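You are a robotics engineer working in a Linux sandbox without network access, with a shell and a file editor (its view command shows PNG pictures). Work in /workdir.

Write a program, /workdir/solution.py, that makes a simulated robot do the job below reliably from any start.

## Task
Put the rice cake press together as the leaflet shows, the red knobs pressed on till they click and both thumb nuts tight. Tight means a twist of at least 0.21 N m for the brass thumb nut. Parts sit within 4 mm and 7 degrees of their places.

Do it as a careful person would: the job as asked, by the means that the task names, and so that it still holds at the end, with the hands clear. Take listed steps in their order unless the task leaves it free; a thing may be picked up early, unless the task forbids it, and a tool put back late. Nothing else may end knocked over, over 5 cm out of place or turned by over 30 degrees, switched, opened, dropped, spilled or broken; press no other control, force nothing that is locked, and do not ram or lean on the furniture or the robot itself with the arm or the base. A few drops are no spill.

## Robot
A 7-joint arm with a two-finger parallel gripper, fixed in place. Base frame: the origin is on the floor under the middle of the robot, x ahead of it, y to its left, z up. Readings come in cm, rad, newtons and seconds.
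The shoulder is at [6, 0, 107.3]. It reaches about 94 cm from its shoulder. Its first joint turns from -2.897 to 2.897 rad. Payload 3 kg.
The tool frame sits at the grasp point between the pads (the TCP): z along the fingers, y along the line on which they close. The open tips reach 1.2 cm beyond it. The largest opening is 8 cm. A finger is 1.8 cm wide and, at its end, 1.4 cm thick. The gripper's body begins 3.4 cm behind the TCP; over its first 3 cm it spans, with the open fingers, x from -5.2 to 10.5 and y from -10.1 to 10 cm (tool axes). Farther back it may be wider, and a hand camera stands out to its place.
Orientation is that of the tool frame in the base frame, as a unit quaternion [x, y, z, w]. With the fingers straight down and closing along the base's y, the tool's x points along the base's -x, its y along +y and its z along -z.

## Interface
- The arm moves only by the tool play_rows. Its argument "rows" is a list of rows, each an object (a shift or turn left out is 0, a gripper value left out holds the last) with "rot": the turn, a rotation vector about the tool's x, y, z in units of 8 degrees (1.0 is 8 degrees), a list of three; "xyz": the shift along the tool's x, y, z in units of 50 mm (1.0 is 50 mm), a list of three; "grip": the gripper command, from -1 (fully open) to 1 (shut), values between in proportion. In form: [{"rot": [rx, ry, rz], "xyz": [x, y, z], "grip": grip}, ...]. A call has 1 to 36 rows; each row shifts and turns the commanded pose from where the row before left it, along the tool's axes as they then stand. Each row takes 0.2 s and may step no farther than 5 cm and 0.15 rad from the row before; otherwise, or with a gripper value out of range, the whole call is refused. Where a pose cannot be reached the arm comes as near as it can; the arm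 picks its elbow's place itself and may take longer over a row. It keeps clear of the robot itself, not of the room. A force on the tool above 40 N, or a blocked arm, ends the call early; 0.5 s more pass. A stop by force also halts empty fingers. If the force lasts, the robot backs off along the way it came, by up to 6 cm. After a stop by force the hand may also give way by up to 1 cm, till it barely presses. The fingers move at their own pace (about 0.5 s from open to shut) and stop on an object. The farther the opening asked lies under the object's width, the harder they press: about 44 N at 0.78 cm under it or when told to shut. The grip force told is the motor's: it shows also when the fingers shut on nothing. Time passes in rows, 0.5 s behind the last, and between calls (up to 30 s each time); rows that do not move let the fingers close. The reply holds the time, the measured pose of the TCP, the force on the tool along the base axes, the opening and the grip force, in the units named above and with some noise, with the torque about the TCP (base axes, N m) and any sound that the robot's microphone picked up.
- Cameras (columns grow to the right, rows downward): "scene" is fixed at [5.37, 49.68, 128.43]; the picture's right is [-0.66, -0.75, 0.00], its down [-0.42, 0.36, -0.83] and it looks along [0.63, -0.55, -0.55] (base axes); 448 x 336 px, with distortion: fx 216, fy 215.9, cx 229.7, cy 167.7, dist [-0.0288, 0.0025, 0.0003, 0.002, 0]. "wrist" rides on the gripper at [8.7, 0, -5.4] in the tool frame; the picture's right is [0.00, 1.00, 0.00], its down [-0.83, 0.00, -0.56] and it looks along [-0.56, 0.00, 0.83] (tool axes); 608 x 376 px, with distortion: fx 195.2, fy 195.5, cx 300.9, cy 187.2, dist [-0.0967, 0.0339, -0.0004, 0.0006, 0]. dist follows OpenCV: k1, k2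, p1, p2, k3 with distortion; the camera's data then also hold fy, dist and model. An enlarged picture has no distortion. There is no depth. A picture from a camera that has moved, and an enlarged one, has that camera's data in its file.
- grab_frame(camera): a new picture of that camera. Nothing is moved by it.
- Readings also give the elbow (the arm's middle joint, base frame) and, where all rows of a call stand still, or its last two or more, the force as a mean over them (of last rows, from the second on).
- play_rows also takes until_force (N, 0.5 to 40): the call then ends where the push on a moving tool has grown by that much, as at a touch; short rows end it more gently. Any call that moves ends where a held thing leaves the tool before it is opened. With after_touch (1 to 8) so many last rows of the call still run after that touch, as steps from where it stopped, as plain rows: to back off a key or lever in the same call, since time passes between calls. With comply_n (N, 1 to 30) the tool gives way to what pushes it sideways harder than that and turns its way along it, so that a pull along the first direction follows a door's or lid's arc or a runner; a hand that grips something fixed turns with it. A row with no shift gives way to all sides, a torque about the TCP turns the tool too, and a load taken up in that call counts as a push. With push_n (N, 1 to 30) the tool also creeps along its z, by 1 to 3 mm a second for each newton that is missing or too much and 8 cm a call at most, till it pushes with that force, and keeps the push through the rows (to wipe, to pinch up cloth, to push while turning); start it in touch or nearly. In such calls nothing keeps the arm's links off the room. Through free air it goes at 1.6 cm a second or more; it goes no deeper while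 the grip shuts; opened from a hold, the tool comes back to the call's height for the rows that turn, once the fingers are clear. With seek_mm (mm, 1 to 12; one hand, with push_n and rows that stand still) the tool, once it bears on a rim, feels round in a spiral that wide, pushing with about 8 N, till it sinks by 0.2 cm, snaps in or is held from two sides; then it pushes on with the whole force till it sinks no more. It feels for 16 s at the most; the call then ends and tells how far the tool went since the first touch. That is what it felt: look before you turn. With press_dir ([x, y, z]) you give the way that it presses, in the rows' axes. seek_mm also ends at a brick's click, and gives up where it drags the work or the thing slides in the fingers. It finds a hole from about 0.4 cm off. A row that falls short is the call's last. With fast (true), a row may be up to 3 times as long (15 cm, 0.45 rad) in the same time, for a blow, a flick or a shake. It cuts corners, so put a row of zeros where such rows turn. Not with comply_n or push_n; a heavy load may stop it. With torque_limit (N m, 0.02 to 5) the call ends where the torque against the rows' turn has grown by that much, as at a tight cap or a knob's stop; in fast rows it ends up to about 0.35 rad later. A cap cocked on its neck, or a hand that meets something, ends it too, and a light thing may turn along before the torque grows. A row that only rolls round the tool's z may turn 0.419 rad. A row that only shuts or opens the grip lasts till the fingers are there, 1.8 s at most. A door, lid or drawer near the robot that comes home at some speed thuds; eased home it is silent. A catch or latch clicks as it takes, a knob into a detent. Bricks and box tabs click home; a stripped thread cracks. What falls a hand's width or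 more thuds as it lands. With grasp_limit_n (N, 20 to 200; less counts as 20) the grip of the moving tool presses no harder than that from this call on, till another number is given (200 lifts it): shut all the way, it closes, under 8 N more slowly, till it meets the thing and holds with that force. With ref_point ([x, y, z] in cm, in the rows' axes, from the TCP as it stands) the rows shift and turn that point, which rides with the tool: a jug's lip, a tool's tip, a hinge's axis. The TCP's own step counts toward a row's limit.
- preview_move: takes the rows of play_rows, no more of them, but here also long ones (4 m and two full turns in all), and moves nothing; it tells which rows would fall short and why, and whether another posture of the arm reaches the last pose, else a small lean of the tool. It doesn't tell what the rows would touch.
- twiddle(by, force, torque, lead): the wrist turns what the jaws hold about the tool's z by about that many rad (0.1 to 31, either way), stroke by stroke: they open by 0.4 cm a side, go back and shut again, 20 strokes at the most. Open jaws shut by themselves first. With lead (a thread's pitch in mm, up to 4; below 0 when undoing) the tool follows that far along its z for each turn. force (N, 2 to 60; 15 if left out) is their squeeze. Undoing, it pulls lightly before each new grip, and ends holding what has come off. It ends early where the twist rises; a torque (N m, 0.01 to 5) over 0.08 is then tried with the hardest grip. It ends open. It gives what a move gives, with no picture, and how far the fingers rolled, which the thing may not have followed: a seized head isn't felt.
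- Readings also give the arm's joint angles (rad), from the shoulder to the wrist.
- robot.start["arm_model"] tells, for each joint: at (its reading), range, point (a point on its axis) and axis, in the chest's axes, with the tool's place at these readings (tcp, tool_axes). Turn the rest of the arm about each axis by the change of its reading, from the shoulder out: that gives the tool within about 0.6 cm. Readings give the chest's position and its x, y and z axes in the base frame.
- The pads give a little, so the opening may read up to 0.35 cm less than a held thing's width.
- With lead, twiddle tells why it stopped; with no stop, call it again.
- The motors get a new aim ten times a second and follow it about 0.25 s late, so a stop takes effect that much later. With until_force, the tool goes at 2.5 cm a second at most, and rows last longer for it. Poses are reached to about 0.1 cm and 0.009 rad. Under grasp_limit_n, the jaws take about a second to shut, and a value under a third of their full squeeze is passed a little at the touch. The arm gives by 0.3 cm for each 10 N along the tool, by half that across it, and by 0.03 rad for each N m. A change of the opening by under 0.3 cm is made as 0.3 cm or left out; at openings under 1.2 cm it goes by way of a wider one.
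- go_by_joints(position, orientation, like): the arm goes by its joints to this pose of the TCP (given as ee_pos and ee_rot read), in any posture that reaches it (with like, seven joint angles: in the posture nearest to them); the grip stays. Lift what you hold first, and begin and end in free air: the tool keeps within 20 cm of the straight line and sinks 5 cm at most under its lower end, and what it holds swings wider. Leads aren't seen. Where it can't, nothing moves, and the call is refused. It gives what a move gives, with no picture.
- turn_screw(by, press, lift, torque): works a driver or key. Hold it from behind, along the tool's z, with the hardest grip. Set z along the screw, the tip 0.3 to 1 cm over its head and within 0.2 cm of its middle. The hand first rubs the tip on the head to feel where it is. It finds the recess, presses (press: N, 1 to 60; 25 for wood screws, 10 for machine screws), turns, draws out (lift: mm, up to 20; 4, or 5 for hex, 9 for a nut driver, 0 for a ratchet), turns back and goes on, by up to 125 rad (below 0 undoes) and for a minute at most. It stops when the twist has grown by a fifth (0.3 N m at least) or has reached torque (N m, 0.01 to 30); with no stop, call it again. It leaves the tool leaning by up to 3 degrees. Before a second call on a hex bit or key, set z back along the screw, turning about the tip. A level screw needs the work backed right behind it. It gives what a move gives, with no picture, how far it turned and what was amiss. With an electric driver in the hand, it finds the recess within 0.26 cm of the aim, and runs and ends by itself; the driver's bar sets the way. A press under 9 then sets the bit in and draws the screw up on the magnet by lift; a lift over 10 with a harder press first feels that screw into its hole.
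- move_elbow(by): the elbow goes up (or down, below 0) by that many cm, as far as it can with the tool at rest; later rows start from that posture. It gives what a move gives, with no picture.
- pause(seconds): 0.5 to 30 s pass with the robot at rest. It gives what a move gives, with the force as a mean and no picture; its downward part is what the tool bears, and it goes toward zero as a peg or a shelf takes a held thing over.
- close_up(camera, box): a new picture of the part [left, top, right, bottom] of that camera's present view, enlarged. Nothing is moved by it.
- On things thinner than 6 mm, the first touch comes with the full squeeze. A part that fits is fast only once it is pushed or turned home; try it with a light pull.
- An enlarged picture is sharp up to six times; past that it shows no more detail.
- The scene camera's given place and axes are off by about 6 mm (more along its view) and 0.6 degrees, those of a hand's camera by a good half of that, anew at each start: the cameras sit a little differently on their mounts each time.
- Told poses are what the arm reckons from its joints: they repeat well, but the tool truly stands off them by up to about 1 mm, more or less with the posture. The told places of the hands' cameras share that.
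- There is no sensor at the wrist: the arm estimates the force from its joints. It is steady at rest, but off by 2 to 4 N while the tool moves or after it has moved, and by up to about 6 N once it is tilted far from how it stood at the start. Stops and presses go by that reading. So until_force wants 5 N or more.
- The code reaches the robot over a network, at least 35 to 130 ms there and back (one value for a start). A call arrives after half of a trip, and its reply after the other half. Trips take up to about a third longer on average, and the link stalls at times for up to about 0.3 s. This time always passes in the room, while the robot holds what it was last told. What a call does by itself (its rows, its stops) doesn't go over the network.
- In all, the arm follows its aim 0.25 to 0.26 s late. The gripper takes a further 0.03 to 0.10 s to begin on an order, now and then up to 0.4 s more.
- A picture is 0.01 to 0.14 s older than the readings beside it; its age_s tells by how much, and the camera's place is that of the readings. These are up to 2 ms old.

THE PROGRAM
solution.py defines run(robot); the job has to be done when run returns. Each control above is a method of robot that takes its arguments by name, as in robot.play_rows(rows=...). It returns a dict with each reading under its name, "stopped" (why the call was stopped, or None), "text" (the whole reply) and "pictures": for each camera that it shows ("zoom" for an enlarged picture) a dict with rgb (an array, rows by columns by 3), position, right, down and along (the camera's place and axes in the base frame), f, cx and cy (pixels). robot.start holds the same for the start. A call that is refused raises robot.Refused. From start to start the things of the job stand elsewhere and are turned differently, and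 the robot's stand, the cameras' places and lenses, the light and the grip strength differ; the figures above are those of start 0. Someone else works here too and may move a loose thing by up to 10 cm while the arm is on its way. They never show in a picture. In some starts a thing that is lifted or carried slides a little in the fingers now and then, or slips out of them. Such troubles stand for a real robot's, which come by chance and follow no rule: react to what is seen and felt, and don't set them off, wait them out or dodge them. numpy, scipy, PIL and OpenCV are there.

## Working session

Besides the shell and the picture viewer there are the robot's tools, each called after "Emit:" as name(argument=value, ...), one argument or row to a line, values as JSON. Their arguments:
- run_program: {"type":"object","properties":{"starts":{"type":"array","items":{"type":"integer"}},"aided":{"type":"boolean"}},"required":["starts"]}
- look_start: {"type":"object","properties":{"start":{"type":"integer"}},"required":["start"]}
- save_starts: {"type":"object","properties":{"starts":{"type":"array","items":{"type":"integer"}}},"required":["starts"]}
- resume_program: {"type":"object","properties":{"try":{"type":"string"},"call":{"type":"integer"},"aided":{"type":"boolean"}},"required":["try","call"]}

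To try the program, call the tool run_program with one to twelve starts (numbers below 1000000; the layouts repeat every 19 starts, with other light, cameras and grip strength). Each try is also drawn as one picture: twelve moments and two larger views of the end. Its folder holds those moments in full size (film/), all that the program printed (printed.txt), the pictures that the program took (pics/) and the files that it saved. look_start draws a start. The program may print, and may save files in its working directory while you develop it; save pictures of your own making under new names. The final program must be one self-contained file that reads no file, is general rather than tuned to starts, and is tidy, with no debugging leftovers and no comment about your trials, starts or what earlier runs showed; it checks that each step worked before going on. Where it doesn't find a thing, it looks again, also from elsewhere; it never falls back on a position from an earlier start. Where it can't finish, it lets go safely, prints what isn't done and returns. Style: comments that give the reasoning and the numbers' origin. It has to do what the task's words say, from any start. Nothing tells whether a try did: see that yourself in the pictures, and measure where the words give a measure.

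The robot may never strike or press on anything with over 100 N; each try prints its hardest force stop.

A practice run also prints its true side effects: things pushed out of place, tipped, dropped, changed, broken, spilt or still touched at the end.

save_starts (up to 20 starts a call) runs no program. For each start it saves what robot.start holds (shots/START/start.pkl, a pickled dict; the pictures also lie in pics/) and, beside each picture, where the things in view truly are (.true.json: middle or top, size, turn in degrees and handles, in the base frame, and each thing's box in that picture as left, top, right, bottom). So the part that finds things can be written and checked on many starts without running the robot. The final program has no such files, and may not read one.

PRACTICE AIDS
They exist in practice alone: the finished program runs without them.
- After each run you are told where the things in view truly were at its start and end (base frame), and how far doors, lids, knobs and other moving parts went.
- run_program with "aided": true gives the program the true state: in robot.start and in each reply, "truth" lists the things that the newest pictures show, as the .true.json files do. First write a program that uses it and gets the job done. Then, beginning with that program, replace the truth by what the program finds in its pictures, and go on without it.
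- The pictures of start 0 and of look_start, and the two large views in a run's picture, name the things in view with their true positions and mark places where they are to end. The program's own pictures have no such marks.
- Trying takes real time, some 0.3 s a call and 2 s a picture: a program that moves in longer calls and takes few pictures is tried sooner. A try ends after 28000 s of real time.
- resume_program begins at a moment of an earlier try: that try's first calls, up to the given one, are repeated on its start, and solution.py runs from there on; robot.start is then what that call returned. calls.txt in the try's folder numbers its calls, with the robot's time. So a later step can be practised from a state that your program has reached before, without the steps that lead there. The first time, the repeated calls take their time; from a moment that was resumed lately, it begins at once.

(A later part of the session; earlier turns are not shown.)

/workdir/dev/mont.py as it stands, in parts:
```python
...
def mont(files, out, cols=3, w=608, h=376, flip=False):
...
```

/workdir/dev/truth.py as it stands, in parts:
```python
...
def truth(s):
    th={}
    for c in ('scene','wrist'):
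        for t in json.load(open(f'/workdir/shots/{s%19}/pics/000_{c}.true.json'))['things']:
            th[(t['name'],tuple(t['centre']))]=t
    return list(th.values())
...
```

```bash
cd /workdir && cat src/10_head.py src/20_view.py src/30_find.py
```

```text
"""Puts the rice cake press together as its leaflet shows.

Lengths are in cm, angles in degrees unless said otherwise, places in the base frame.
"""
import cv2
import numpy as np
from scipy import ndimage
from scipy.optimize import least_squares
from scipy.spatial.transform import Rotation

UP = np.array([0.0, 0.0, 1.0])
TABLE = 73.0                                # height of the work table's top
SHOULDER = np.array([6.0, 0.0, 107.3])
CAMERA = np.array([8.7, 0.0, -5.4])         # the hand camera in the tool frame
POST_X = 15.2
CUP_X = (-10.2, -3.4, 3.4, 10.2)
# length, width, thickness, holes (place along the bar, radius)
SLABS = {
    "base": (35.0, 8.5, 1.0, []),
    "plate": (33.6, 6.0, 1.0, [(-POST_X, 0.465), (POST_X, 0.465)] + [(x, 2.447) for x in CUP_X]),
    "press bar": (33.6, 3.2, 1.2, [(-POST_X, 0.88), (POST_X, 0.88)] + [(x, 0.49) for x in CUP_X]),
    "top bar": (33.6, 2.4, 1.2, [(-POST_X, 0.475), (POST_X, 0.475)]),
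}


def heading(yaw):
    return np.array([np.cos(np.radians(yaw)), np.sin(np.radians(yaw)), 0.0])


def about_z(yaw):
    return Rotation.from_euler("z", yaw, degrees=True)


def wrap(angle, low=-180.0, period=360.0):
    return (angle - low) % period + low


def at_height(p, z):
    return np.array([p[0], p[1], z], float)


def flat_distance(a, b):
    return float(np.hypot(a[0] - b[0], a[1] - b[1]))


def azimuth(p):
    return float(np.degrees(np.arctan2(p[1] - SHOULDER[1], p[0] - SHOULDER[0])))


def hand_down(yaw, tilt=0.0):
    """Fingers down. The camera looks toward `yaw`; `tilt` swings the fingertips that way."""
    return about_z(yaw) * Rotation.from_euler("y", 180.0 - tilt, degrees=True)


def yaw_of(rot):
    y = rot.apply([0.0, 1.0, 0.0])
    return float(np.degrees(np.arctan2(-y[0], y[1])))


# ---------------------------------------------------------------- pictures

# Colour mixes that are zero on the table's wood in light or shade, once a picture is divided by
# the wood's colour. Being linear, they keep an edge where it is under blur.
WHITE = np.array([-1.0, 0.0, 1.0], np.float32)
GREEN = np.array([-1.0, 1.0, 0.0], np.float32)
RED = -GREEN
YELLOW = np.array([0.5, 0.5, -1.0], np.float32)
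BRIGHT = np.array([1.0, 1.0, 1.0], np.float32) / 3


def wood_colour(rgb):
    """The table's colour in a picture: the commonest brown."""
    px = cv2.blur(rgb, (3, 3))[::3, ::3].reshape(-1, 3) + 1.0
    hue = np.log(px[:, :2] / px[:, 1:])
    brown = (hue[:, 0] > 0.12) & (hue[:, 0] < 0.6) & (hue[:, 1] > 0.22) & (hue[:, 1] < 0.85) & (px[:, 1] > 40)
    if brown.sum() < 200:
        return np.array([160.0, 120.0, 76.0], np.float32)
    px, hue = px[brown], hue[brown]
    middle = np.median(hue, axis=0)
    for _ in range(4):
        near = np.linalg.norm(hue - middle, axis=1) < 0.06
        if near.any():
            middle = hue[near].mean(axis=0)
    return np.median(px[near] if near.any() else px, axis=0).astype(np.float32)


class View:
    """A picture, scaled by the table's colour, with the place of its camera."""

    def __init__(self, picture, mount=np.zeros(6), on_hand=True):
        rgb = np.asarray(picture["rgb"], np.float32)
        self.wood = wood_colour(rgb)
        self.image = rgb / self.wood
        self.told_place = np.array(picture["position"], float)
        self.told_axes = Rotation.from_matrix(np.stack([picture[k] for k in ("right", "down", "along")], 1))
        self.focal = np.array([picture["f"], picture.get("fy", picture["f"])], float)
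        self.centre = np.array([picture["cx"], picture["cy"]], float)
        self.dist = picture.get("dist")
        self.on_hand = on_hand
        self.set_mount(mount)

    def set_mount(self, mount):
        """`mount`: how the camera truly sits against its told place (shift, rotation vector)."""
        self.place = self.told_place + self.told_axes.apply(mount[:3])
        self.axes = (self.told_axes * Rotation.from_rotvec(mount[3:6])).as_matrix()

    def slopes(self, points):
        d = (points - self.place) @ self.axes
        return d[..., :2] / np.maximum(d[..., 2:], 1e-3)

    def project(self, points):
        s = self.slopes(points)
        if self.dist is not None:
            s = np.clip(s, -5.0, 5.0)
            k1, k2, p1, p2, _ = self.dist
            x, y = s[..., 0], s[..., 1]
            r2 = x * x + y * y
            k = 1 + k1 * r2 + k2 * r2 * r2
            s = np.stack([x * k + 2 * p1 * x * y + p2 * (r2 + 2 * x * x),
                          y * k + 2 * p2 * x * y + p1 * (r2 + 2 * y * y)], -1)
        return self.centre + self.focal * s

    def shows(self, points, margin=2.0):
        """Which points lie in the picture and above the part of it that the fingers take up."""
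        uv, s = self.project(points), self.slopes(points)
        size = np.array(self.image.shape[1::-1])
        seen = ((uv > margin) & (uv < size - 1 - margin)).all(-1) & (np.abs(s) < 2.0).all(-1)
        return seen & (s[..., 1] < 0.24) if self.on_hand else seen

    def colours(self, points):
        """The picture's colours at a two-dimensional array of points."""
        uv = np.clip(self.project(points), -9, 9999).astype(np.float32)
        return cv2.remap(self.image, uv[..., 0], uv[..., 1], cv2.INTER_LINEAR, borderMode=cv2.BORDER_REPLICATE)


class Plan:
    """A level plane as seen from straight above, each place from the view most nearly over it."""

    def __init__(self, views, middle, z, half, step):
        self.step = step
        self.corner = at_height(middle, z) - [half, half, 0.0]
        ticks = np.arange(0.0, 2 * half + step / 2, step, dtype=np.float32)
        self.points = self.corner + np.stack([*np.meshgrid(ticks, ticks), np.zeros((len(ticks),) * 2)], -1)
        self.image = np.ones(self.points.shape, np.float32)
        self.slant = np.full(self.points.shape[:2], np.inf)
        for view in views:
            slant = np.linalg.norm(self.points[..., :2] - view.place[:2], axis=-1) / (view.place[2] - z)
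            better = view.shows(self.points) & (slant < self.slant)
            self.image[better] = view.colours(self.points)[better]
            self.slant[better] = slant[better]
        self.seen = np.isfinite(self.slant)
        self.bright = self.image @ BRIGHT

    def hue(self, mix):
        """How much of a colour each place has, whatever its light."""
        return (self.image @ mix) / (self.bright + 0.1)

    def point(self, col, row):
        return self.corner + [col * self.step, row * self.step, 0.0]

    def sample(self, field, points):
        cells = (np.asarray(points)[..., :2] - self.corner[:2]) / self.step
        return ndimage.map_coordinates(field.astype(np.float32), [cells[..., 1], cells[..., 0]], order=1)

    def kernel(self, inner, outer):
        n = int(outer / self.step) + 1
        r = np.hypot(*np.mgrid[-n:n + 1, -n:n + 1]) * self.step
        return ((r >= inner) & (r <= outer)).astype(np.uint8)

    def around(self, field, inner, outer):
        """The mean of a field over a ring about each place."""
        kernel = self.kernel(inner, outer).astype(np.float32)
        return cv2.filter2D(field.astype(np.float32), -1, kernel / kernel.sum())

    def opened(self, mask, radius):
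        return cv2.morphologyEx(mask.astype(np.uint8), cv2.MORPH_OPEN, self.kernel(0, radius))

    def closed(self, mask, radius):
        return cv2.morphologyEx(mask.astype(np.uint8), cv2.MORPH_CLOSE, self.kernel(0, radius))

    def peaks(self, score, least, apart):
        """Places and scores of the local maxima; a flat top counts by its middle."""
        score = np.where(self.seen, score, 0).astype(np.float32)
        size = 2 * int(apart / self.step) + 1
        top = (score > least) & (score > cv2.dilate(score, np.ones((size, size), np.uint8)) - 0.02)
        count, labels, _, middles = cv2.connectedComponentsWithStats(top.astype(np.uint8))
        found = sorted(((float(score[labels == i].max()), *middles[i]) for i in range(1, count)), reverse=True)
        kept = []
        for value, col, row in found:
            if all(flat_distance(self.point(col, row), p) > apart for p, _ in kept):
                kept.append((self.point(col, row), value))
        return kept

    def patches(self, mask):
        """Middle, yaw, length, width and area of each patch of a mask."""
        for outline in cv2.findContours(mask.astype(np.uint8), cv2.RETR_EXTERNAL, cv2.CHAIN_APPROX_SIMPLE)[0]:
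            (col, row), (a, b), yaw = cv2.minAreaRect(outline)
            yield (self.point(col, row), yaw if a > b else yaw + 90, (max(a, b) + 1) * self.step,
                   (min(a, b) + 1) * self.step, cv2.contourArea(outline) * self.step ** 2)

    def wood(self):
        return self.seen & (np.abs(self.hue(WHITE)) < 0.22) & (np.abs(self.hue(GREEN)) < 0.22)

    def neutral(self):
        """White plastic, paper and bare steel."""
        return (self.hue(WHITE) > 0.24) & (np.abs(self.hue(GREEN) - 0.15) < 0.2)

    def brassy(self):
        """Yellow paint and brass, which glints greenish pale."""
        green = self.hue(GREEN)
        return (self.hue(YELLOW) + 1.5 * green > 0.25) & (green < 0.35) & (self.hue(WHITE) < 0.15)


# ---------------------------------------------------------------- finding things

def find_slab(plan, kind):
    """Middle and yaw of the base or of a bar in a plan at the height of its top, or None."""
    length, width = SLABS[kind][:2]
    if kind == "top bar":
        return find_top_bar(plan)
    if kind == "plate":
        mask = plan.closed(plan.hue(GREEN) > 0.45, 0.6)
    elif kind == "press bar":
        mask = plan.opened(plan.closed(plan.brassy(), 0.3), 0.4)
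    else:
        mask = plan.opened(plan.neutral(), 2.5)
    fits = [(abs(a - length) + 2 * abs(b - width), middle, yaw) for middle, yaw, a, b, area in plan.patches(mask)
            if abs(a - length) < 4.5 and abs(b - width) < 0.4 * width and area > 0.6 * length * width]
    return min(fits, key=lambda fit: fit[0])[1:] if fits else None


def find_top_bar(plan):
    """Its wood is much like the table's, so it is known by two dark holes with a redder strip between."""
    dark = 1 - plan.around(plan.bright, 0, 0.3) / (plan.around(plan.bright, 0.65, 1.0) + 0.02)
    red = plan.hue(RED)
    ground = (np.abs(plan.around(plan.hue(WHITE), 0.65, 1.0)) < 0.35) & (plan.around(red, 0.65, 1.0) > 0.02)
    holes = [p for p, _ in plan.peaks(dark * ground, 0.35, 1.0)]
    fits = []
    for i, a in enumerate(holes):
        for b in holes[:i]:
            if abs(flat_distance(a, b) - 2 * POST_X) < 0.8:
                yaw = np.degrees(np.arctan2(*(a - b)[1::-1]))
                line = a + np.linspace(0.05, 0.95, 30)[:, None] * (b - a)
                on, left, right = (plan.sample(red, line + k * heading(yaw + 90)) for k in (0.0, 2.6, -2.6))
                redder = np.percentile(on - np.minimum(left, right), 25)
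                if redder > 0.03 and np.median(on) < 0.4:
                    fits.append((redder, (a + b) / 2, yaw))
    return max(fits, key=lambda fit: fit[0])[1:] if fits else None


def ring_score(plan):
    # The wall mirrors the table; only the rim shows, as a thin pale circle round a dark floor.
    white = plan.image @ WHITE
    rim = cv2.morphologyEx(white, cv2.MORPH_TOPHAT, plan.kernel(0, 0.35))
    circle = plan.around(np.clip(rim / 0.12, 0, 1), 2.3 - 0.1, 2.3 + 0.1)
    return circle * (plan.around(white, 0, 1.7) < 0.2)


def tamper_score(plan):
    white = plan.neutral() & (plan.bright > 0.8)
    inside, outside = plan.around(white, 0.6, 2.0), plan.around(white, 2.5, 3.1)
    return (inside - outside) * (plan.around(plan.bright, 0.6, 2.0) > 1.15 * plan.around(plan.bright, 2.5, 3.1))


def tube_score(plan):
    # The mouth is a pale ring round a dark bore.
    white = plan.image @ WHITE
    rim = plan.around(np.clip(white / 0.25, 0, 1), 0.55, 0.75)
    bore = plan.around(plan.bright, 0, 0.3) / (plan.around(plan.bright, 0.55, 0.75) + 0.02)
    return (rim - 0.7 * plan.around(np.clip(white / 0.25, 0, 1), 1.1, 1.5)) * (bore < 0.5)


def knob_score(plan):
    red = plan.hue(RED) > 0.6
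    return plan.around(red, 0, 1.1) - 2 * plan.around(red, 1.9, 2.5) - plan.around(plan.neutral(), 1.9, 2.5) / 2


def nut_score(plan):
    brass = plan.brassy()
    return plan.around(brass, 0.6, 1.4) - 2 * plan.around(brass, 2.0, 2.5)


# how each round part is found: its score, the least that counts, and the height at which it is sought
ROUND = {"ring": (ring_score, 0.55, 2.4), "tamper": (tamper_score, 0.6, 1.3), "tube": (tube_score, 0.5, 11.7),
         "knob": (knob_score, 0.55, 1.0), "nut": (nut_score, 0.55, 1.2)}


def find_round(view, kind, middle=None, half=None, foot=TABLE):
    """The upright round parts of a kind that a view shows, as (place, score, slant of the sight line)."""
    score, least, height = ROUND[kind]
    above = view.place[2] - foot - height
    step = float(np.clip(above / view.focal[0], 0.06, 0.13))
    plan = Plan([view], view.place if middle is None else middle, foot + height, half or 1.15 * above, step)
    whole = plan.around(plan.seen, 0, 2.5 if kind in ("ring", "tamper") else 1.5) > 0.97
    return [(at_height(p, foot), value, float(np.hypot(*(p - view.place)[:2]) / above))
            for p, value in plan.peaks(score(plan) * whole, least, 2.0)]
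```

```bash
cd /workdir && cat dev/base.py dev/geo.py dev/lib.py dev/t2.py dev/truth.py; cat solution.py | tail -80
```

```text
import numpy as np, cv2, pickle, time
from scipy.spatial.transform import Rotation as Rot

def down(yaw_deg, tilt=0.0):
    """tool pointing down; yaw = azimuth of tool -x (the way the camera looks)"""
    return Rot.from_euler('z', yaw_deg, degrees=True) * Rot.from_euler('y', -tilt, degrees=True) * Rot.from_quat([0, 1, 0, 0])

class Arm:
    def __init__(s, robot):
        s.r = robot; s.last = robot.start
        s.p = np.array(s.last['ee_pos'], float); s.R = Rot.from_quat(s.last['ee_rot']); s.g = -1
        s.n = 0
    def rows_to(s, p, R=None, step=4.0, rstep=0.12, grip=None):
        R = s.R if R is None else R
        p = np.array(p, float)
        rv = (s.R.inv() * R).as_rotvec()
        n = max(1, int(np.ceil(max(np.linalg.norm(p - s.p) / step, np.linalg.norm(rv) / rstep))))
        rows = []
        for i in range(n):
            Ri = s.R * Rot.from_rotvec(rv * i / n)
            row = dict(xyz=list(Ri.inv().apply((p - s.p) / n) / 5), rot=list(np.degrees(rv / n) / 8))
            if grip is not None: row['grip'] = grip
            rows.append(row)
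        return rows
    def go(s, p, R=None, **k):
        kk = {a: k.pop(a) for a in ('step', 'rstep', 'grip') if a in k}
        rows = s.rows_to(p, R, **kk)
        for i in range(0, len(rows), 36):
            s.last = s.r.play_rows(rows=rows[i:i + 36], **k)
        s.p = np.array(s.last['ee_pos'], float); s.R = Rot.from_quat(s.last['ee_rot'])
        print('go', np.round(p, 2), '->', s.last['ee_pos'], s.last['ee_rot'], s.last['stopped'], s.last['force'], s.last['joint angles'], s.last['t'])
        return s.last

def project(pic, P):
    d = np.atleast_2d(P) - pic['position']
    x = d @ pic['right'] / (d @ pic['along']); y = d @ pic['down'] / (d @ pic['along'])
    if 'dist' in pic:
        k1, k2, p1, p2, k3 = pic['dist']; r2 = x * x + y * y; k = 1 + k1 * r2 + k2 * r2 * r2
        x, y = x * k + 2 * p1 * x * y + p2 * (r2 + 2 * x * x), y * k + p1 * (r2 + 2 * y * y) + 2 * p2 * x * y
    return np.stack([pic['cx'] + pic['f'] * x, pic['cy'] + pic.get('fy', pic['f']) * y], -1)

def wrist_now(a):
    w = dict(a.r.start['pictures']['wrist']); R0 = Rot.from_quat(a.r.start['ee_rot']); D = a.R * R0.inv()
    w['position'] = a.p + D.apply(w['position'] - a.r.start['ee_pos'])
    for k in ('right', 'down', 'along'): w[k] = D.apply(w[k])
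    return w

def zoom_at(a, P, z=6, camera='wrist'):
    pic = wrist_now(a) if camera == 'wrist' else a.r.start['pictures']['scene']
    H, W = pic['rgb'].shape[:2]
    u, v = project(pic, np.array(P, float))[0]
    w, h = W / z / 2, H / z / 2
    u = min(max(u, w), W - w); v = min(max(v, h), H - h)
    return a.r.close_up(camera=camera, box=[float(u - w), float(v - h), float(u + w), float(v + h)])['pictures']['zoom']
import pickle, numpy as np, cv2
from scipy.spatial.transform import Rotation as Rot
from scipy.optimize import least_squares
from scipy.ndimage import map_coordinates, gaussian_filter1d
log = pickle.load(open('runs/009_start13/geo.pkl','rb'))
class V:
    def __init__(s,p):
        s.img=p['rgb'].astype(np.float32); s.C0=np.array(p['position']); s.R0=Rot.from_matrix(np.stack([p['right'],p['down'],p['along']],1)).as_matrix(); s.f=p['f']; s.c=np.array([p['cx'],p['cy']])
    def set(s,e):
        s.C=s.C0+s.R0@e[:3]; s.R=s.R0@Rot.from_rotvec(e[3:6]).as_matrix(); s.ff=s.f*(1+e[6]); s.cc=s.c+e[7:9]
    def proj(s,P):
        d=(P-s.C)@s.R; return s.cc+s.ff*d[...,:2]/d[...,2:]
    def ortho(s,c,yaw,w,h,res):
        x,y=np.meshgrid(np.arange(-w/2,w/2+1e-6,res),np.arange(-h/2,h/2+1e-6,res)); P=np.stack([x,-y,0*x],-1)@Rot.from_euler('z',yaw).as_matrix().T+c
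        uv=s.proj(P).astype(np.float32); return cv2.remap(s.img,uv[...,0],uv[...,1],cv2.INTER_CUBIC)
def meas(v,ch,P,N,w):
    T=np.cross([0,0,1.],N); uv=v.proj(P); t=v.proj(P+.01*T)-uv; n=np.stack([t[:,1],-t[:,0]],1); n/=np.linalg.norm(n,axis=1)[:,None]
    n*=np.sign(((v.proj(P+.01*N)-uv)*n).sum(1))[:,None]
    o=np.arange(-w,w+.01,.25); q=uv[:,None]+o[None,:,None]*n[:,None]
    H,W=ch.shape; ok=((q>2)&(q<[W-3,H-3])).all((1,2))
    pr=map_coordinates(ch,[q[...,1],q[...,0]],order=1); g=-gaussian_filter1d(pr,4,axis=1,order=1)*4
    i=g[:,1:-1].argmax(1)+1; r=np.arange(len(P)); a,b,c=g[r,i-1],g[r,i],g[r,i+1]
    d=o[i]+.25*np.clip((a-c)/(2*(a-2*b+c)-1e-9),-1,1)
    return uv+d[:,None]*n,n,ok&(b>8)
def slab(L,Wd,holes):
    P=[];N=[]
    for s in(-1,1):
        x=np.linspace(-1,1,90)*(L/2-.2); P.append(np.stack([x,x*0+s*Wd/2,0*x],1)); N.append(np.tile([0,s,0],(90,1)))
        y=np.linspace(-1,1,20)*(Wd/2-.2); P.append(np.stack([y*0+s*L/2,y,0*y],1)); N.append(np.tile([s,0,0],(20,1)))
    for x,r in holes:
        a=np.arange(48)/48*2*np.pi; d=np.stack([np.cos(a),np.sin(a),0*a],1); P.append(d*r+[x,0,0]); N.append(-d)
    return np.vstack(P),np.vstack(N).astype(float)
def fit(tag,chan,model,x0,free,ws=(25,10,4,3)):
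    vs=[V(l[2]) for l in log if l[0]==tag]; chs=[v.img@np.array(chan,np.float32) for v in vs]
    x=np.array(x0,float)
    def world(x):
        P,N=model(x[13:]); R=Rot.from_euler('z',x[12]).as_matrix(); return P@R.T+x[9:12],N@R.T
    for w in ws:
        P,N=world(x); obs=[]
        for v,ch in zip(vs,chs):
            v.set(x); q,n,ok=meas(v,ch,P,N,w); d=v.C-P; ok&=(d*N).sum(1)/d[:,2]<-0.01; obs.append((q[ok],n[ok],ok))
        def res(y,cat=True):
            z=x.copy(); z[free]=y; P,_=world(z); r=[]
            for v,(q,n,ok) in zip(vs,obs): v.set(z); r.append(((v.proj(P[ok])-q)*n).sum(1)*np.linalg.norm(P[ok]-v.C,axis=1)/v.f*10)
            return np.concatenate(r) if cat else r
        s=least_squares(res,x[free],loss='cauchy',f_scale=w*.05,x_scale='jac'); x[free]=s.x
    print(tag,'rms mm',np.round([np.sqrt(np.median(r**2))*1.48 for r in res(s.x,False) if len(r)],2)); print(np.round(x,4))
    return x
if __name__=='__main__':
    np.set_printoptions(suppress=True,linewidth=200)
    plate=lambda d: slab(33.6,d[0],[(s*d[1],d[2]) for s in(-1,1)]+[(k*d[3],d[4]) for k in(-1.5,-.5,.5,1.5)])
    x0=[0]*9+[38.7,29.7,74,np.radians(-48),6,15.2,.48,6.5,2.47]
    x=fit('plate',[-1,1,0],plate,x0,[0,1,2,3,4,5,9,10,12,13,14,15,16,17])
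    x1=fit('plate',[-1,1,0],plate,x,list(range(18)),(4,3))
    x2=fit('plate',[-1,1,0],plate,x,[0,1,2,3,4,5,7,8,9,10,12,13,14,15,16,17],(4,3))
    np.save('dev/eye13.npy',x2[:9])
    yel=lambda d: slab(33.6,d[0],[(s*d[1],d[2]) for s in(-1,1)]+[(k*d[3],d[4]) for k in(-1.5,-.5,.5,1.5)])
    fit('yellow',[1,1,-1],yel,list(x2[:9])+[33.4,24.9,74.2,np.radians(-45),3.2,15.2,.87,6.5,.48],[9,10,11,12,13,14,15,16,17],(25,12,6,4))
    wood=lambda d: [a[220:] for a in slab(33.6,2.4,[(s*d[0],d[1]) for s in(-1,1)])]
    fit('wooden',[1,1,0],wood,list(x2[:9])+[28.8,20.9,74.2,np.radians(-49),15.2,.48],[9,10,12,13,14],(15,12,6,4))
    fit('base',[0,0,1],lambda d:slab(d[0],d[1],[]),list(x2[:9])+[45.3,38.5,74.,np.radians(-42),35,8.5],[9,10,11,12,13,14],(15,12,6,4))
import glob, pickle, sys, os, json
sys.path.insert(0,'/workdir/dev')
from truth import truth
from mont import mont
for f in sorted(glob.glob('/workdir/src/*.py')): exec(compile(open(f).read(),f,'exec'),globals())
np.set_printoptions(suppress=True,linewidth=200,precision=3)
S=[0,1,3,4,5,7,8,9,11,14,15,18]
def survey(s): return pickle.load(open(f'/workdir/runs/010_start{s}/survey.pkl','rb'))
def frame(s):
    g=[t for t in truth(s) if 'green' in t['name']][0]; c=np.array(g['centre']); y=g['yaw']+90
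    if heading(y)@c<0: y+=180
    return c,wrap(y)
def show(img): return (img*np.array([160,120,76])).clip(0,255).astype(np.uint8)[...,::-1].copy()
from lib import *
import time
names={'ring':'ring','tamper':'tamper','tube':'tube','knob':'knob','nut':'nut'}
for s in S:
    t0=time.time(); c,y=frame(s); L=survey(s); mount=np.array([0,0,0,0,0,0.]); T=truth(s)
    vs=[View(p,mount) for t,p,r in L if t=='survey']; ws=[View(p,mount) for t,p,r in L if t=='wide']
    pl=Plan(vs,c,74.1,65,.15); o=[]
    for k,n in (('base','base'),('plate','green'),('press bar','yellow'),('top bar','wooden')):
        f=find_slab(pl,k); t=[t for t in T if n in t['name']][0]
        o.append(k+(' NONE' if f is None else ' %.1f %.1f'%(flat_distance(f[0],t['centre']),wrap(f[1]-t['yaw'],-90,180))))
    print(s,o)
    for k in names:
        cl=[]
        for v in vs+ws:
            for p,sc,sl in find_round(v,k):
                for q in cl:
                    if flat_distance(q[0][0],p)<1.8: q.append((p,sc,sl)); break
                else: cl.append([(p,sc,sl)])
        o=[]
        for q in cl:
            p=min(q,key=lambda a:a[2])[0]; d=min([flat_distance(p,t['centre']) for t in T if k in t['name']]+[99])
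            o.append('%d:%.2f-%.2f'%(len(q),min(a[1] for a in q),max(a[1] for a in q))+(' e%.1f'%d if d<2 else ' @%d,%d'%((p-c)@heading(y+90),(p-c)@heading(y))))
        print('   ',k,' | '.join(o))
print(time.time()-t0)
import json, numpy as np
def truth(s):
    th={}
    for c in ('scene','wrist'):
        for t in json.load(open(f'/workdir/shots/{s%19}/pics/000_{c}.true.json'))['things']:
            th[(t['name'],tuple(t['centre']))]=t
    return list(th.values())
if __name__=='__main__':
    for s in range(19):
        l=sorted([(round(float(np.hypot(t['centre'][0]-6,t['centre'][1])),1),round(float(np.linalg.norm(np.array(t['centre'])-[6,0,107.3])),1),t['name'].split()[-1]) for t in truth(s)],reverse=True)
        print(s,[x for x in l if x[0]>77],[x for x in l if x[2]=='base'])
    """tool pointing down; yaw = azimuth of tool -x (the way the camera looks)"""
    return Rot.from_euler('z', yaw_deg, degrees=True) * Rot.from_euler('y', -tilt, degrees=True) * Rot.from_quat([0, 1, 0, 0])

class Arm:
    def __init__(s, robot):
        s.r = robot; s.last = robot.start
        s.p = np.array(s.last['ee_pos'], float); s.R = Rot.from_quat(s.last['ee_rot']); s.g = -1
        s.n = 0
    def rows_to(s, p, R=None, step=4.0, rstep=0.12, grip=None):
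        R = s.R if R is None else R
        p = np.array(p, float)
        rv = (s.R.inv() * R).as_rotvec()
        n = max(1, int(np.ceil(max(np.linalg.norm(p - s.p) / step, np.linalg.norm(rv) / rstep))))
        rows = []
        for i in range(n):
            Ri = s.R * Rot.from_rotvec(rv * i / n)
            row = dict(xyz=list(Ri.inv().apply((p - s.p) / n) / 5), rot=list(np.degrees(rv / n) / 8))
            if grip is not None: row['grip'] = grip
            rows.append(row)
        return rows
    def go(s, p, R=None, **k):
        kk = {a: k.pop(a) for a in ('step', 'rstep', 'grip') if a in k}
        rows = s.rows_to(p, R, **kk)
        for i in range(0, len(rows), 36):
            s.last = s.r.play_rows(rows=rows[i:i + 36], **k)
        s.p = np.array(s.last['ee_pos'], float); s.R = Rot.from_quat(s.last['ee_rot'])
        return s.last

def project(pic, P):
    d = np.atleast_2d(P) - pic['position']
    x = d @ pic['right'] / (d @ pic['along']); y = d @ pic['down'] / (d @ pic['along'])
    if 'dist' in pic:
        k1, k2, p1, p2, k3 = pic['dist']; r2 = x * x + y * y; k = 1 + k1 * r2 + k2 * r2 * r2
        x, y = x * k + 2 * p1 * x * y + p2 * (r2 + 2 * x * x), y * k + p1 * (r2 + 2 * y * y) + 2 * p2 * x * y
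    return np.stack([pic['cx'] + pic['f'] * x, pic['cy'] + pic.get('fy', pic['f']) * y], -1)

def wrist_now(a):
    w = dict(a.r.start['pictures']['wrist']); R0 = Rot.from_quat(a.r.start['ee_rot']); D = a.R * R0.inv()
    w['position'] = a.p + D.apply(w['position'] - a.r.start['ee_pos'])
    for k in ('right', 'down', 'along'): w[k] = D.apply(w[k])
    return w

def zoom_at(a, P, z=6, camera='wrist'):
    pic = wrist_now(a) if camera == 'wrist' else a.r.start['pictures']['scene']
    H, W = pic['rgb'].shape[:2]
    u, v = project(pic, np.array(P, float))[0]
    w, h = W / z / 2, H / z / 2
    u = min(max(u, w), W - w); v = min(max(v, h), H - h)
    return a.r.close_up(camera=camera, box=[float(u - w), float(v - h), float(u + w), float(v + h)])['pictures']['zoom']
import pickle
def run(robot):
    import sys; sys.path.insert(0, '/workdir/dev')
    a = Arm(robot); log = []
    g = [t for t in robot.start['truth'] if 'green' in t['name']][0]
    yaw = g['yaw'] + 90; n = np.array([np.cos(np.radians(yaw)), np.sin(np.radians(yaw)), 0])
    if n[:2] @ g['centre'][:2] < 0: n = -n
    yaw = np.degrees(np.arctan2(n[1], n[0])); u = np.array([-n[1], n[0], 0]); c = np.array(g['centre'])
    def rest(): a.last = robot.play_rows(rows=[dict(xyz=[0,0,0])] * 2)
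    def keep(tag, p): p['rgb'] = np.array(p['rgb']); log.append((tag, p, {k: v for k, v in a.last.items() if k not in ('pictures', 'truth')}))
    a.go([a.p[0], a.p[1], 108])
    for du in (-40, -20, 0, 20, 40):
        R = down(yaw, -12)
        p = c + du * u - 2 * n + [0, 0, 42] - R.apply([8.7, 0, -5.4])
        d = np.hypot(p[0] - 6, p[1])
        if d > 70: p[:2] = [6, 0] + (p[:2] - [6, 0]) * 70 / d
        a.go(p, R)
        keep('survey', robot.close_up(camera='wrist', box=[114, 8, 494, 243])['pictures']['zoom'])
    for y, tilt, back, h in ((-80,0,10,28),(-30,-25,0,28),(20,12,18,28),(70,-25,0,28),(120,0,10,28),(170,-15,2,28)):
        R = down(yaw + y, tilt)
        a.go(c + Rot.from_euler('z', yaw + y, degrees=True).apply([-back, 0, h]) - R.apply([8.7, 0, -5.4]), R); rest()
        keep('cal', zoom_at(a, c, 2.0))
    a.go(c + [0, 0, 27], down(yaw + 90))
    for du, dw, y in ((-30, 10, 60), (-30, -5, 0), (0, 10, 20), (30, 15, 60), (30, -5, 0)):
        R = down(yaw + y, -15)
        p = c + du * u + dw * n + [0, 0, 28] - R.apply([8.7, 0, -5.4])
        d = np.hypot(p[0] - 6, p[1])
        if d > 70: p[:2] = [6, 0] + (p[:2] - [6, 0]) * 70 / d
        a.go(p, R)
        keep('wide', robot.grab_frame(camera='wrist')['pictures']['wrist'])
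    pickle.dump(log, open('survey.pkl', 'wb'))
```

View /workdir/start0/pics/000_scene.png

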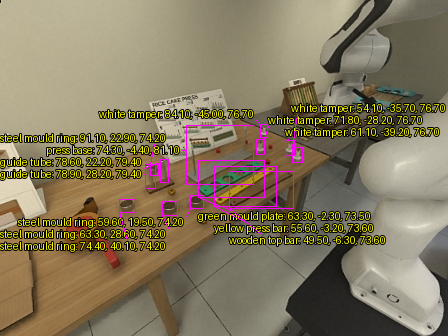

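View /workdir/start0/pics/000_wrist.png

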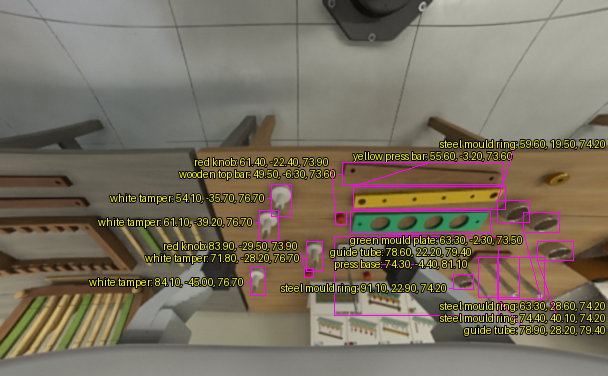

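```bash
cd /workdir && ls v | head -100; nproc; free -g; python3 -c "
import sys; sys.path.insert(0,'dev')
from truth import truth
for t in truth(13): print(t)
"; python3 - <<'E'
import pickle
d=pickle.load(open('/workdir/shots/13/start.pkl','rb'))
print(d.keys()); print(d['arm_model'])
E
```

```text
a.png
leaf.png
m0.png
2
               total        used        free      shared  buff/cache   available
Mem:               3           0           3           0           0           3
Swap:              0           0           0
{'name': 'press base', 'centre': [45.3, 38.5, 81.1], 'size': [35.0, 8.5, 16.2], 'yaw': -42.0, 'tilt': 0, 'foot_top_z': [73.0, 89.2], 'box': [218, 126, 337, 268]}
{'name': 'green mould plate', 'centre': [38.7, 29.7, 73.5], 'size': [33.6, 6.0, 1.0], 'yaw': -48.0, 'tilt': 0, 'foot_top_z': [73.0, 74.0], 'box': [178, 102, 292, 216]}
{'name': 'yellow press bar', 'centre': [33.4, 24.9, 73.6], 'size': [33.6, 3.2, 1.2], 'yaw': -45.0, 'tilt': 0, 'foot_top_z': [73.0, 74.2], 'box': [159, 72, 256, 199]}
{'name': 'wooden top bar', 'centre': [28.8, 20.9, 73.6], 'size': [33.6, 2.4, 1.2], 'yaw': -49.0, 'tilt': 0, 'foot_top_z': [73.0, 74.2], 'box': [131, 49, 232, 178]}
{'name': 'steel mould ring', 'centre': [12.3, 37.7, 74.2], 'size': [4.8, 4.7, 2.4], 'yaw': -161.0, 'tilt': 0, 'foot_top_z': [73.0, 75.4], 'box': [225, -15, 262, 33]}
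{'name': 'white tamper', 'centre': [52.3, 12.7, 76.7], 'size': [4.2, 4.2, 7.4], 'yaw': 137.0, 'tilt': 0, 'foot_top_z': [73.0, 80.4], 'box': [159, 208, 184, 235]}
{'name': 'steel mould ring', 'centre': [3.1, 46.6, 74.2], 'size': [4.8, 4.7, 2.4], 'yaw': -162.0, 'tilt': 0, 'foot_top_z': [73.0, 75.4], 'box': [289, -80, 324, -59]}
{'name': 'white tamper', 'centre': [64.9, 18.2, 76.7], 'size': [4.2, 4.2, 7.4], 'yaw': 81.0, 'tilt': 0, 'foot_top_z': [73.0, 80.4], 'box': [199, 240, 216, 257]}
{'name': 'steel mould ring', 'centre': [10.1, 54.5, 74.2], 'size': [4.8, 4.7, 2.4], 'yaw': 140.0, 'tilt': 0, 'foot_top_z': [73.0, 75.4], 'box': [343, -40, 384, 15]}
{'name': 'white tamper', 'centre': [59.0, 3.9, 76.7], 'size': [4.2, 4.2, 7.4], 'yaw': -40.0, 'tilt': 0, 'foot_top_z': [73.0, 80.4], 'box': [138, 225, 163, 253]}
{'name': 'steel mould ring', 'centre': [18.4, 49.2, 74.2], 'size': [4.8, 4.7, 2.4], 'yaw': -15.0, 'tilt': 0, 'foot_top_z': [73.0, 75.4], 'box': [307, 40, 338, 75]}
{'name': 'white tamper', 'centre': [70.6, 9.2, 76.7], 'size': [4.2, 4.2, 7.4], 'yaw': 52.0, 'tilt': 0, 'foot_top_z': [73.0, 80.4], 'box': [176, 251, 194, 270]}
{'name': 'guide tube', 'centre': [22.3, 58.6, 79.4], 'size': [1.6, 1.6, 10.5], 'yaw': -13.0, 'tilt': 0, 'foot_top_z': [74.2, 84.7], 'box': [370, 80, 409, 102]}
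{'name': 'guide tube', 'centre': [28.1, 57.2, 79.4], 'size': [1.6, 1.6, 10.5], 'yaw': -13.0, 'tilt': 0, 'foot_top_z': [74.2, 84.7], 'box': [358, 115, 387, 145]}
{'name': 'red knob', 'centre': [54.3, 6.8, 73.9], 'size': [2.2, 2.2, 1.9], 'yaw': -149.0, 'tilt': 0, 'foot_top_z': [73.0, 74.9], 'box': [151, 216, 163, 226]}
{'name': 'red knob', 'centre': [56.1, 19.0, 73.9], 'size': [2.2, 2.2, 1.9], 'yaw': 107.0, 'tilt': 0, 'foot_top_z': [73.0, 74.9], 'box': [197, 221, 207, 231]}
dict_keys(['stopped', 'text', 't', 'ee_pos', 'ee_rot', 'force', 'moment', 'grip_width', 'finger_force', 'joint angles', 'elbow', 'chest position', 'chest axes', 'pictures', 'arm_model'])
{'at': [1.11265, -0.11641, 0.02793, 2.23158, 0.00384, 1.02713, 1.13795], 'range': [[-2.86234, 2.86234], [-1.72788, 1.72788], [-2.86234, 2.86234], [0.10472, 3.03687], [-2.86234, 2.86234], [-0.57596, 3.12414], [-3.64774, 2.07694]], 'point': [[6.0, 0.0, 0.0], [6.0, 0.0, 0.0], [4.38, -3.29, 31.39], [7.79, 4.16, 32.34], [23.32, 37.87, 19.51], [23.32, 37.87, 19.51], [27.0, 45.86, 8.81]], 'axis': [[0.0, 0.0, 1.0], [-0.8969, 0.4423, 0.0], [-0.0514, -0.1042, 0.9932], [-0.9088, 0.4173, -0.0032], [0.3585, 0.7767, -0.5179], [-0.908, 0.4191, 0.0001], [-0.0004, -0.0007, -1.0]], 'slides': [False, False, False, False, False, False, False], 'tcp': [27.0, 45.85, -1.19], 'tool_axes': [[-1.0, -0.0005, 0.0004], [-0.0005, 1.0, -0.0007], [-0.0004, -0.0007, -1.0]]}
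```

View /workdir/v/leaf.png

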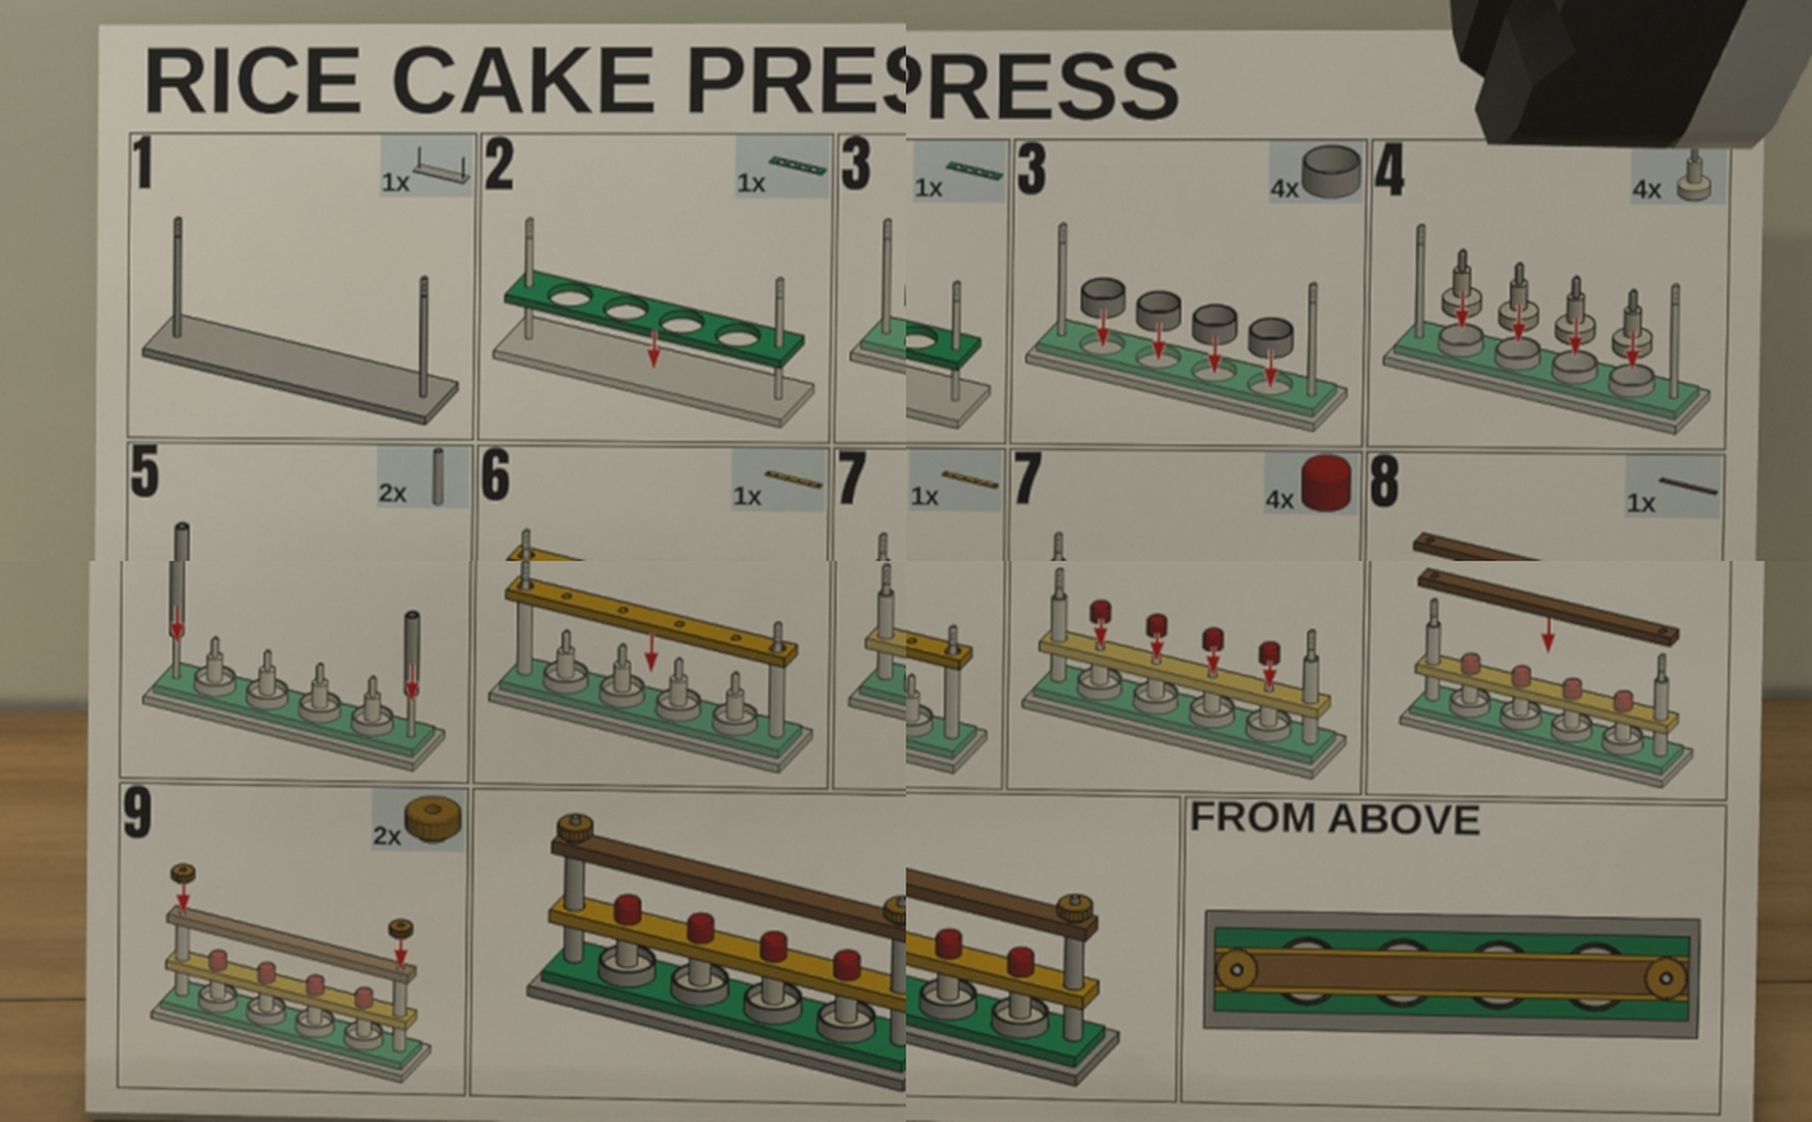

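```bash
cd /workdir && cat dev/mont.py; python3 - <<'E'
import pickle
log = pickle.load(open('runs/009_start13/geo.pkl','rb'))
for i,l in enumerate(log): print(i,l[0],l[1],l[2]['rgb'].shape,round(l[2]['f']))
E
ls runs/009_start13 runs/009_start13/pics | head -30; cat runs/009_start13/calls.txt | head -20
```

```text
import sys, numpy as np, cv2
def mont(files, out, cols=3, w=608, h=376, flip=False):
    ims=[]
    for f in files:
        a=cv2.imread(f) if isinstance(f,str) else f
        if flip: a=a[::-1,::-1]
        s=min(w/a.shape[1],h/a.shape[0]); a=cv2.resize(a,None,fx=s,fy=s,interpolation=cv2.INTER_AREA if s<1 else cv2.INTER_CUBIC)
        c=np.zeros((h,w,3),np.uint8); c[:a.shape[0],:a.shape[1]]=a[:h,:w]
        if isinstance(f,str): cv2.putText(c,f.split('/')[-1][:-4][:30],(3,14),0,.45,(0,255,255),1)
        ims.append(c)
    while len(ims)%cols: ims.append(ims[0]*0)
    cv2.imwrite(out,np.vstack([np.hstack(ims[i:i+cols]) for i in range(0,len(ims),cols)]))
if __name__=='__main__':
    cols=int(sys.argv[2]); sc=float(sys.argv[3]); mont(sys.argv[4:],sys.argv[1],cols,int(608*sc),int(376*sc))
0 plate [38.7 29.7 73.5] (378, 608, 3) 401
1 plate [30.67043272 38.61773791 73.5       ] (378, 608, 3) 700
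2 plate [46.72956728 20.78226209 73.5       ] (378, 608, 3) 763
3 plate [38.7 29.7 73.5] (378, 608, 3) 401
4 plate [30.67043272 38.61773791 73.5       ] (378, 608, 3) 702
5 plate [46.72956728 20.78226209 73.5       ] (378, 608, 3) 750
6 plate [38.7 29.7 73.5] (378, 608, 3) 400
7 plate [30.67043272 38.61773791 73.5       ] (378, 608, 3) 728
8 plate [46.72956728 20.78226209 73.5       ] (378, 608, 3) 725
9 plate [38.7 29.7 73.5] (378, 608, 3) 403
10 plate [30.67043272 38.61773791 73.5       ] (378, 608, 3) 734
11 plate [46.72956728 20.78226209 73.5       ] (378, 608, 3) 729
12 plate [38.7 29.7 73.5] (378, 608, 3) 401
13 plate [30.67043272 38.61773791 73.5       ] (378, 608, 3) 736
14 plate [46.72956728 20.78226209 73.5       ] (378, 608, 3) 735
15 plate [38.7 29.7 73.5] (378, 608, 3) 400
16 plate [30.67043272 38.61773791 73.5       ] (378, 608, 3) 752
17 plate [46.72956728 20.78226209 73.5       ] (378, 608, 3) 700
18 plate [38.7 29.7 73.5] (378, 608, 3) 401
19 plate [30.67043272 38.61773791 73.5       ] (378, 608, 3) 763
20 plate [46.72956728 20.78226209 73.5       ] (378, 608, 3) 700
21 plate [38.7 29.7 73.5] (378, 608, 3) 401
22 plate [30.67043272 38.61773791 73.5       ] (378, 608, 3) 759
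23 plate [46.72956728 20.78226209 73.5       ] (378, 608, 3) 700
24 plate [38.7 29.7 73.5] (378, 608, 3) 400
25 plate [30.67043272 38.61773791 73.5       ] (378, 608, 3) 750
26 plate [46.72956728 20.78226209 73.5       ] (378, 608, 3) 703
27 plate [38.7 29.7 73.5] (378, 608, 3) 400
28 plate [30.67043272 38.61773791 73.5       ] (378, 608, 3) 716
29 plate [46.72956728 20.78226209 73.5       ] (378, 608, 3) 718
30 yellow [24.20761184 34.09238816 74.        ] (378, 608, 3) 1129
31 yellow [24.20761184 34.09238816 74.        ] (378, 608, 3) 1131
32 yellow [42.59238816 15.70761184 74.        ] (378, 608, 3) 1129
33 yellow [42.59238816 15.70761184 74.        ] (378, 608, 3) 1134
34 wooden [20.27123262 30.71122454 74.        ] (378, 608, 3) 1129
35 wooden [20.27123262 30.71122454 74.        ] (378, 608, 3) 1131
36 wooden [37.32876738 11.08877546 74.        ] (378, 608, 3) 1125
37 wooden [37.32876738 11.08877546 74.        ] (378, 608, 3) 1136
38 base [35.63911727 47.19869788 74.        ] (378, 608, 3) 1125
39 base [35.63911727 47.19869788 74.        ] (378, 608, 3) 1134
40 base [54.96088273 29.80130212 74.        ] (378, 608, 3) 1125
41 base [54.96088273 29.80130212 74.        ] (378, 608, 3) 1136
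42 post [33.92988417 48.73769828 88.        ] (378, 608, 3) 935
43 post [33.92988417 48.73769828 88.        ] (378, 608, 3) 961
44 post [33.92988417 48.73769828 88.        ] (378, 608, 3) 961
45 post [56.67011583 28.26230172 88.        ] (378, 608, 3) 933
46 post [56.67011583 28.26230172 88.        ] (378, 608, 3) 961
47 post [56.67011583 28.26230172 88.        ] (378, 608, 3) 961
48 ring [12.3 37.7 74.2] (378, 608, 3) 1125
49 ring [12.3 37.7 74.2] (378, 608, 3) 1157
50 ring [12.3 37.7 74.2] (378, 608, 3) 1153
51 ring [12.3 37.7 74.2] (378, 608, 3) 1134
52 tamper [52.3 12.7 76.7] (378, 608, 3) 1125
53 tamper [52.3 12.7 76.7] (378, 608, 3) 1159
54 tamper [52.3 12.7 76.7] (378, 608, 3) 1154
55 tamper [52.3 12.7 76.7] (378, 608, 3) 1142
56 tube [22.3 58.6 79.4] (378, 608, 3) 745
57 tube [22.3 58.6 79.4] (378, 608, 3) 766
58 tube [22.3 58.6 79.4] (378, 608, 3) 763
59 tube [22.3 58.6 79.4] (378, 608, 3) 755
60 knob [54.3  6.8 73.9] (378, 608, 3) 1125
61 knob [54.3  6.8 73.9] (378, 608, 3) 1157
62 knob [54.3  6.8 73.9] (378, 608, 3) 1153
63 knob [54.3  6.8 73.9] (378, 608, 3) 1136
runs/009_start13:
calls.txt
film
film.png
geo.pkl
pics
printed.txt
solution.py

runs/009_start13/pics:
000_scene.json
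000_scene.png
000_wrist.json
000_wrist.png
003_zoom.json
003_zoom.png
004_zoom.json
004_zoom.png
005_zoom.json
005_zoom.png
007_zoom.json
007_zoom.png
009_zoom.json
009_zoom.png
010_zoom.json
010_zoom.png
012_zoom.json
012_zoom.png
013_zoom.json
013_zoom.png
1 0.8 s play_rows
2 2.7 s play_rows
3 2.8 s close_up
4 2.9 s close_up
5 3.0 s close_up
6 5.0 s play_rows
7 5.1 s close_up
8 5.2 s close_up
9 5.2 s close_up
10 7.2 s play_rows
11 7.3 s close_up
12 7.4 s close_up
13 7.5 s close_up
14 8.9 s play_rows
15 9.0 s close_up
16 9.1 s close_up
17 9.2 s close_up
18 11.1 s play_rows
19 11.2 s close_up
20 11.3 s close_up
```

```bash
cd /workdir && python3 - <<'E'
import pickle,sys
sys.path.insert(0,'dev')
from mont import mont
log = pickle.load(open('runs/009_start13/geo.pkl','rb'))
mont([log[i][2]['rgb'][...,::-1].copy() for i in (30,34,38,42,43,44,48,49,50,52,53,54,56,57,58,60,61,62)],'v/a.png',3,608,378)
E
```

```text
(no output)
```

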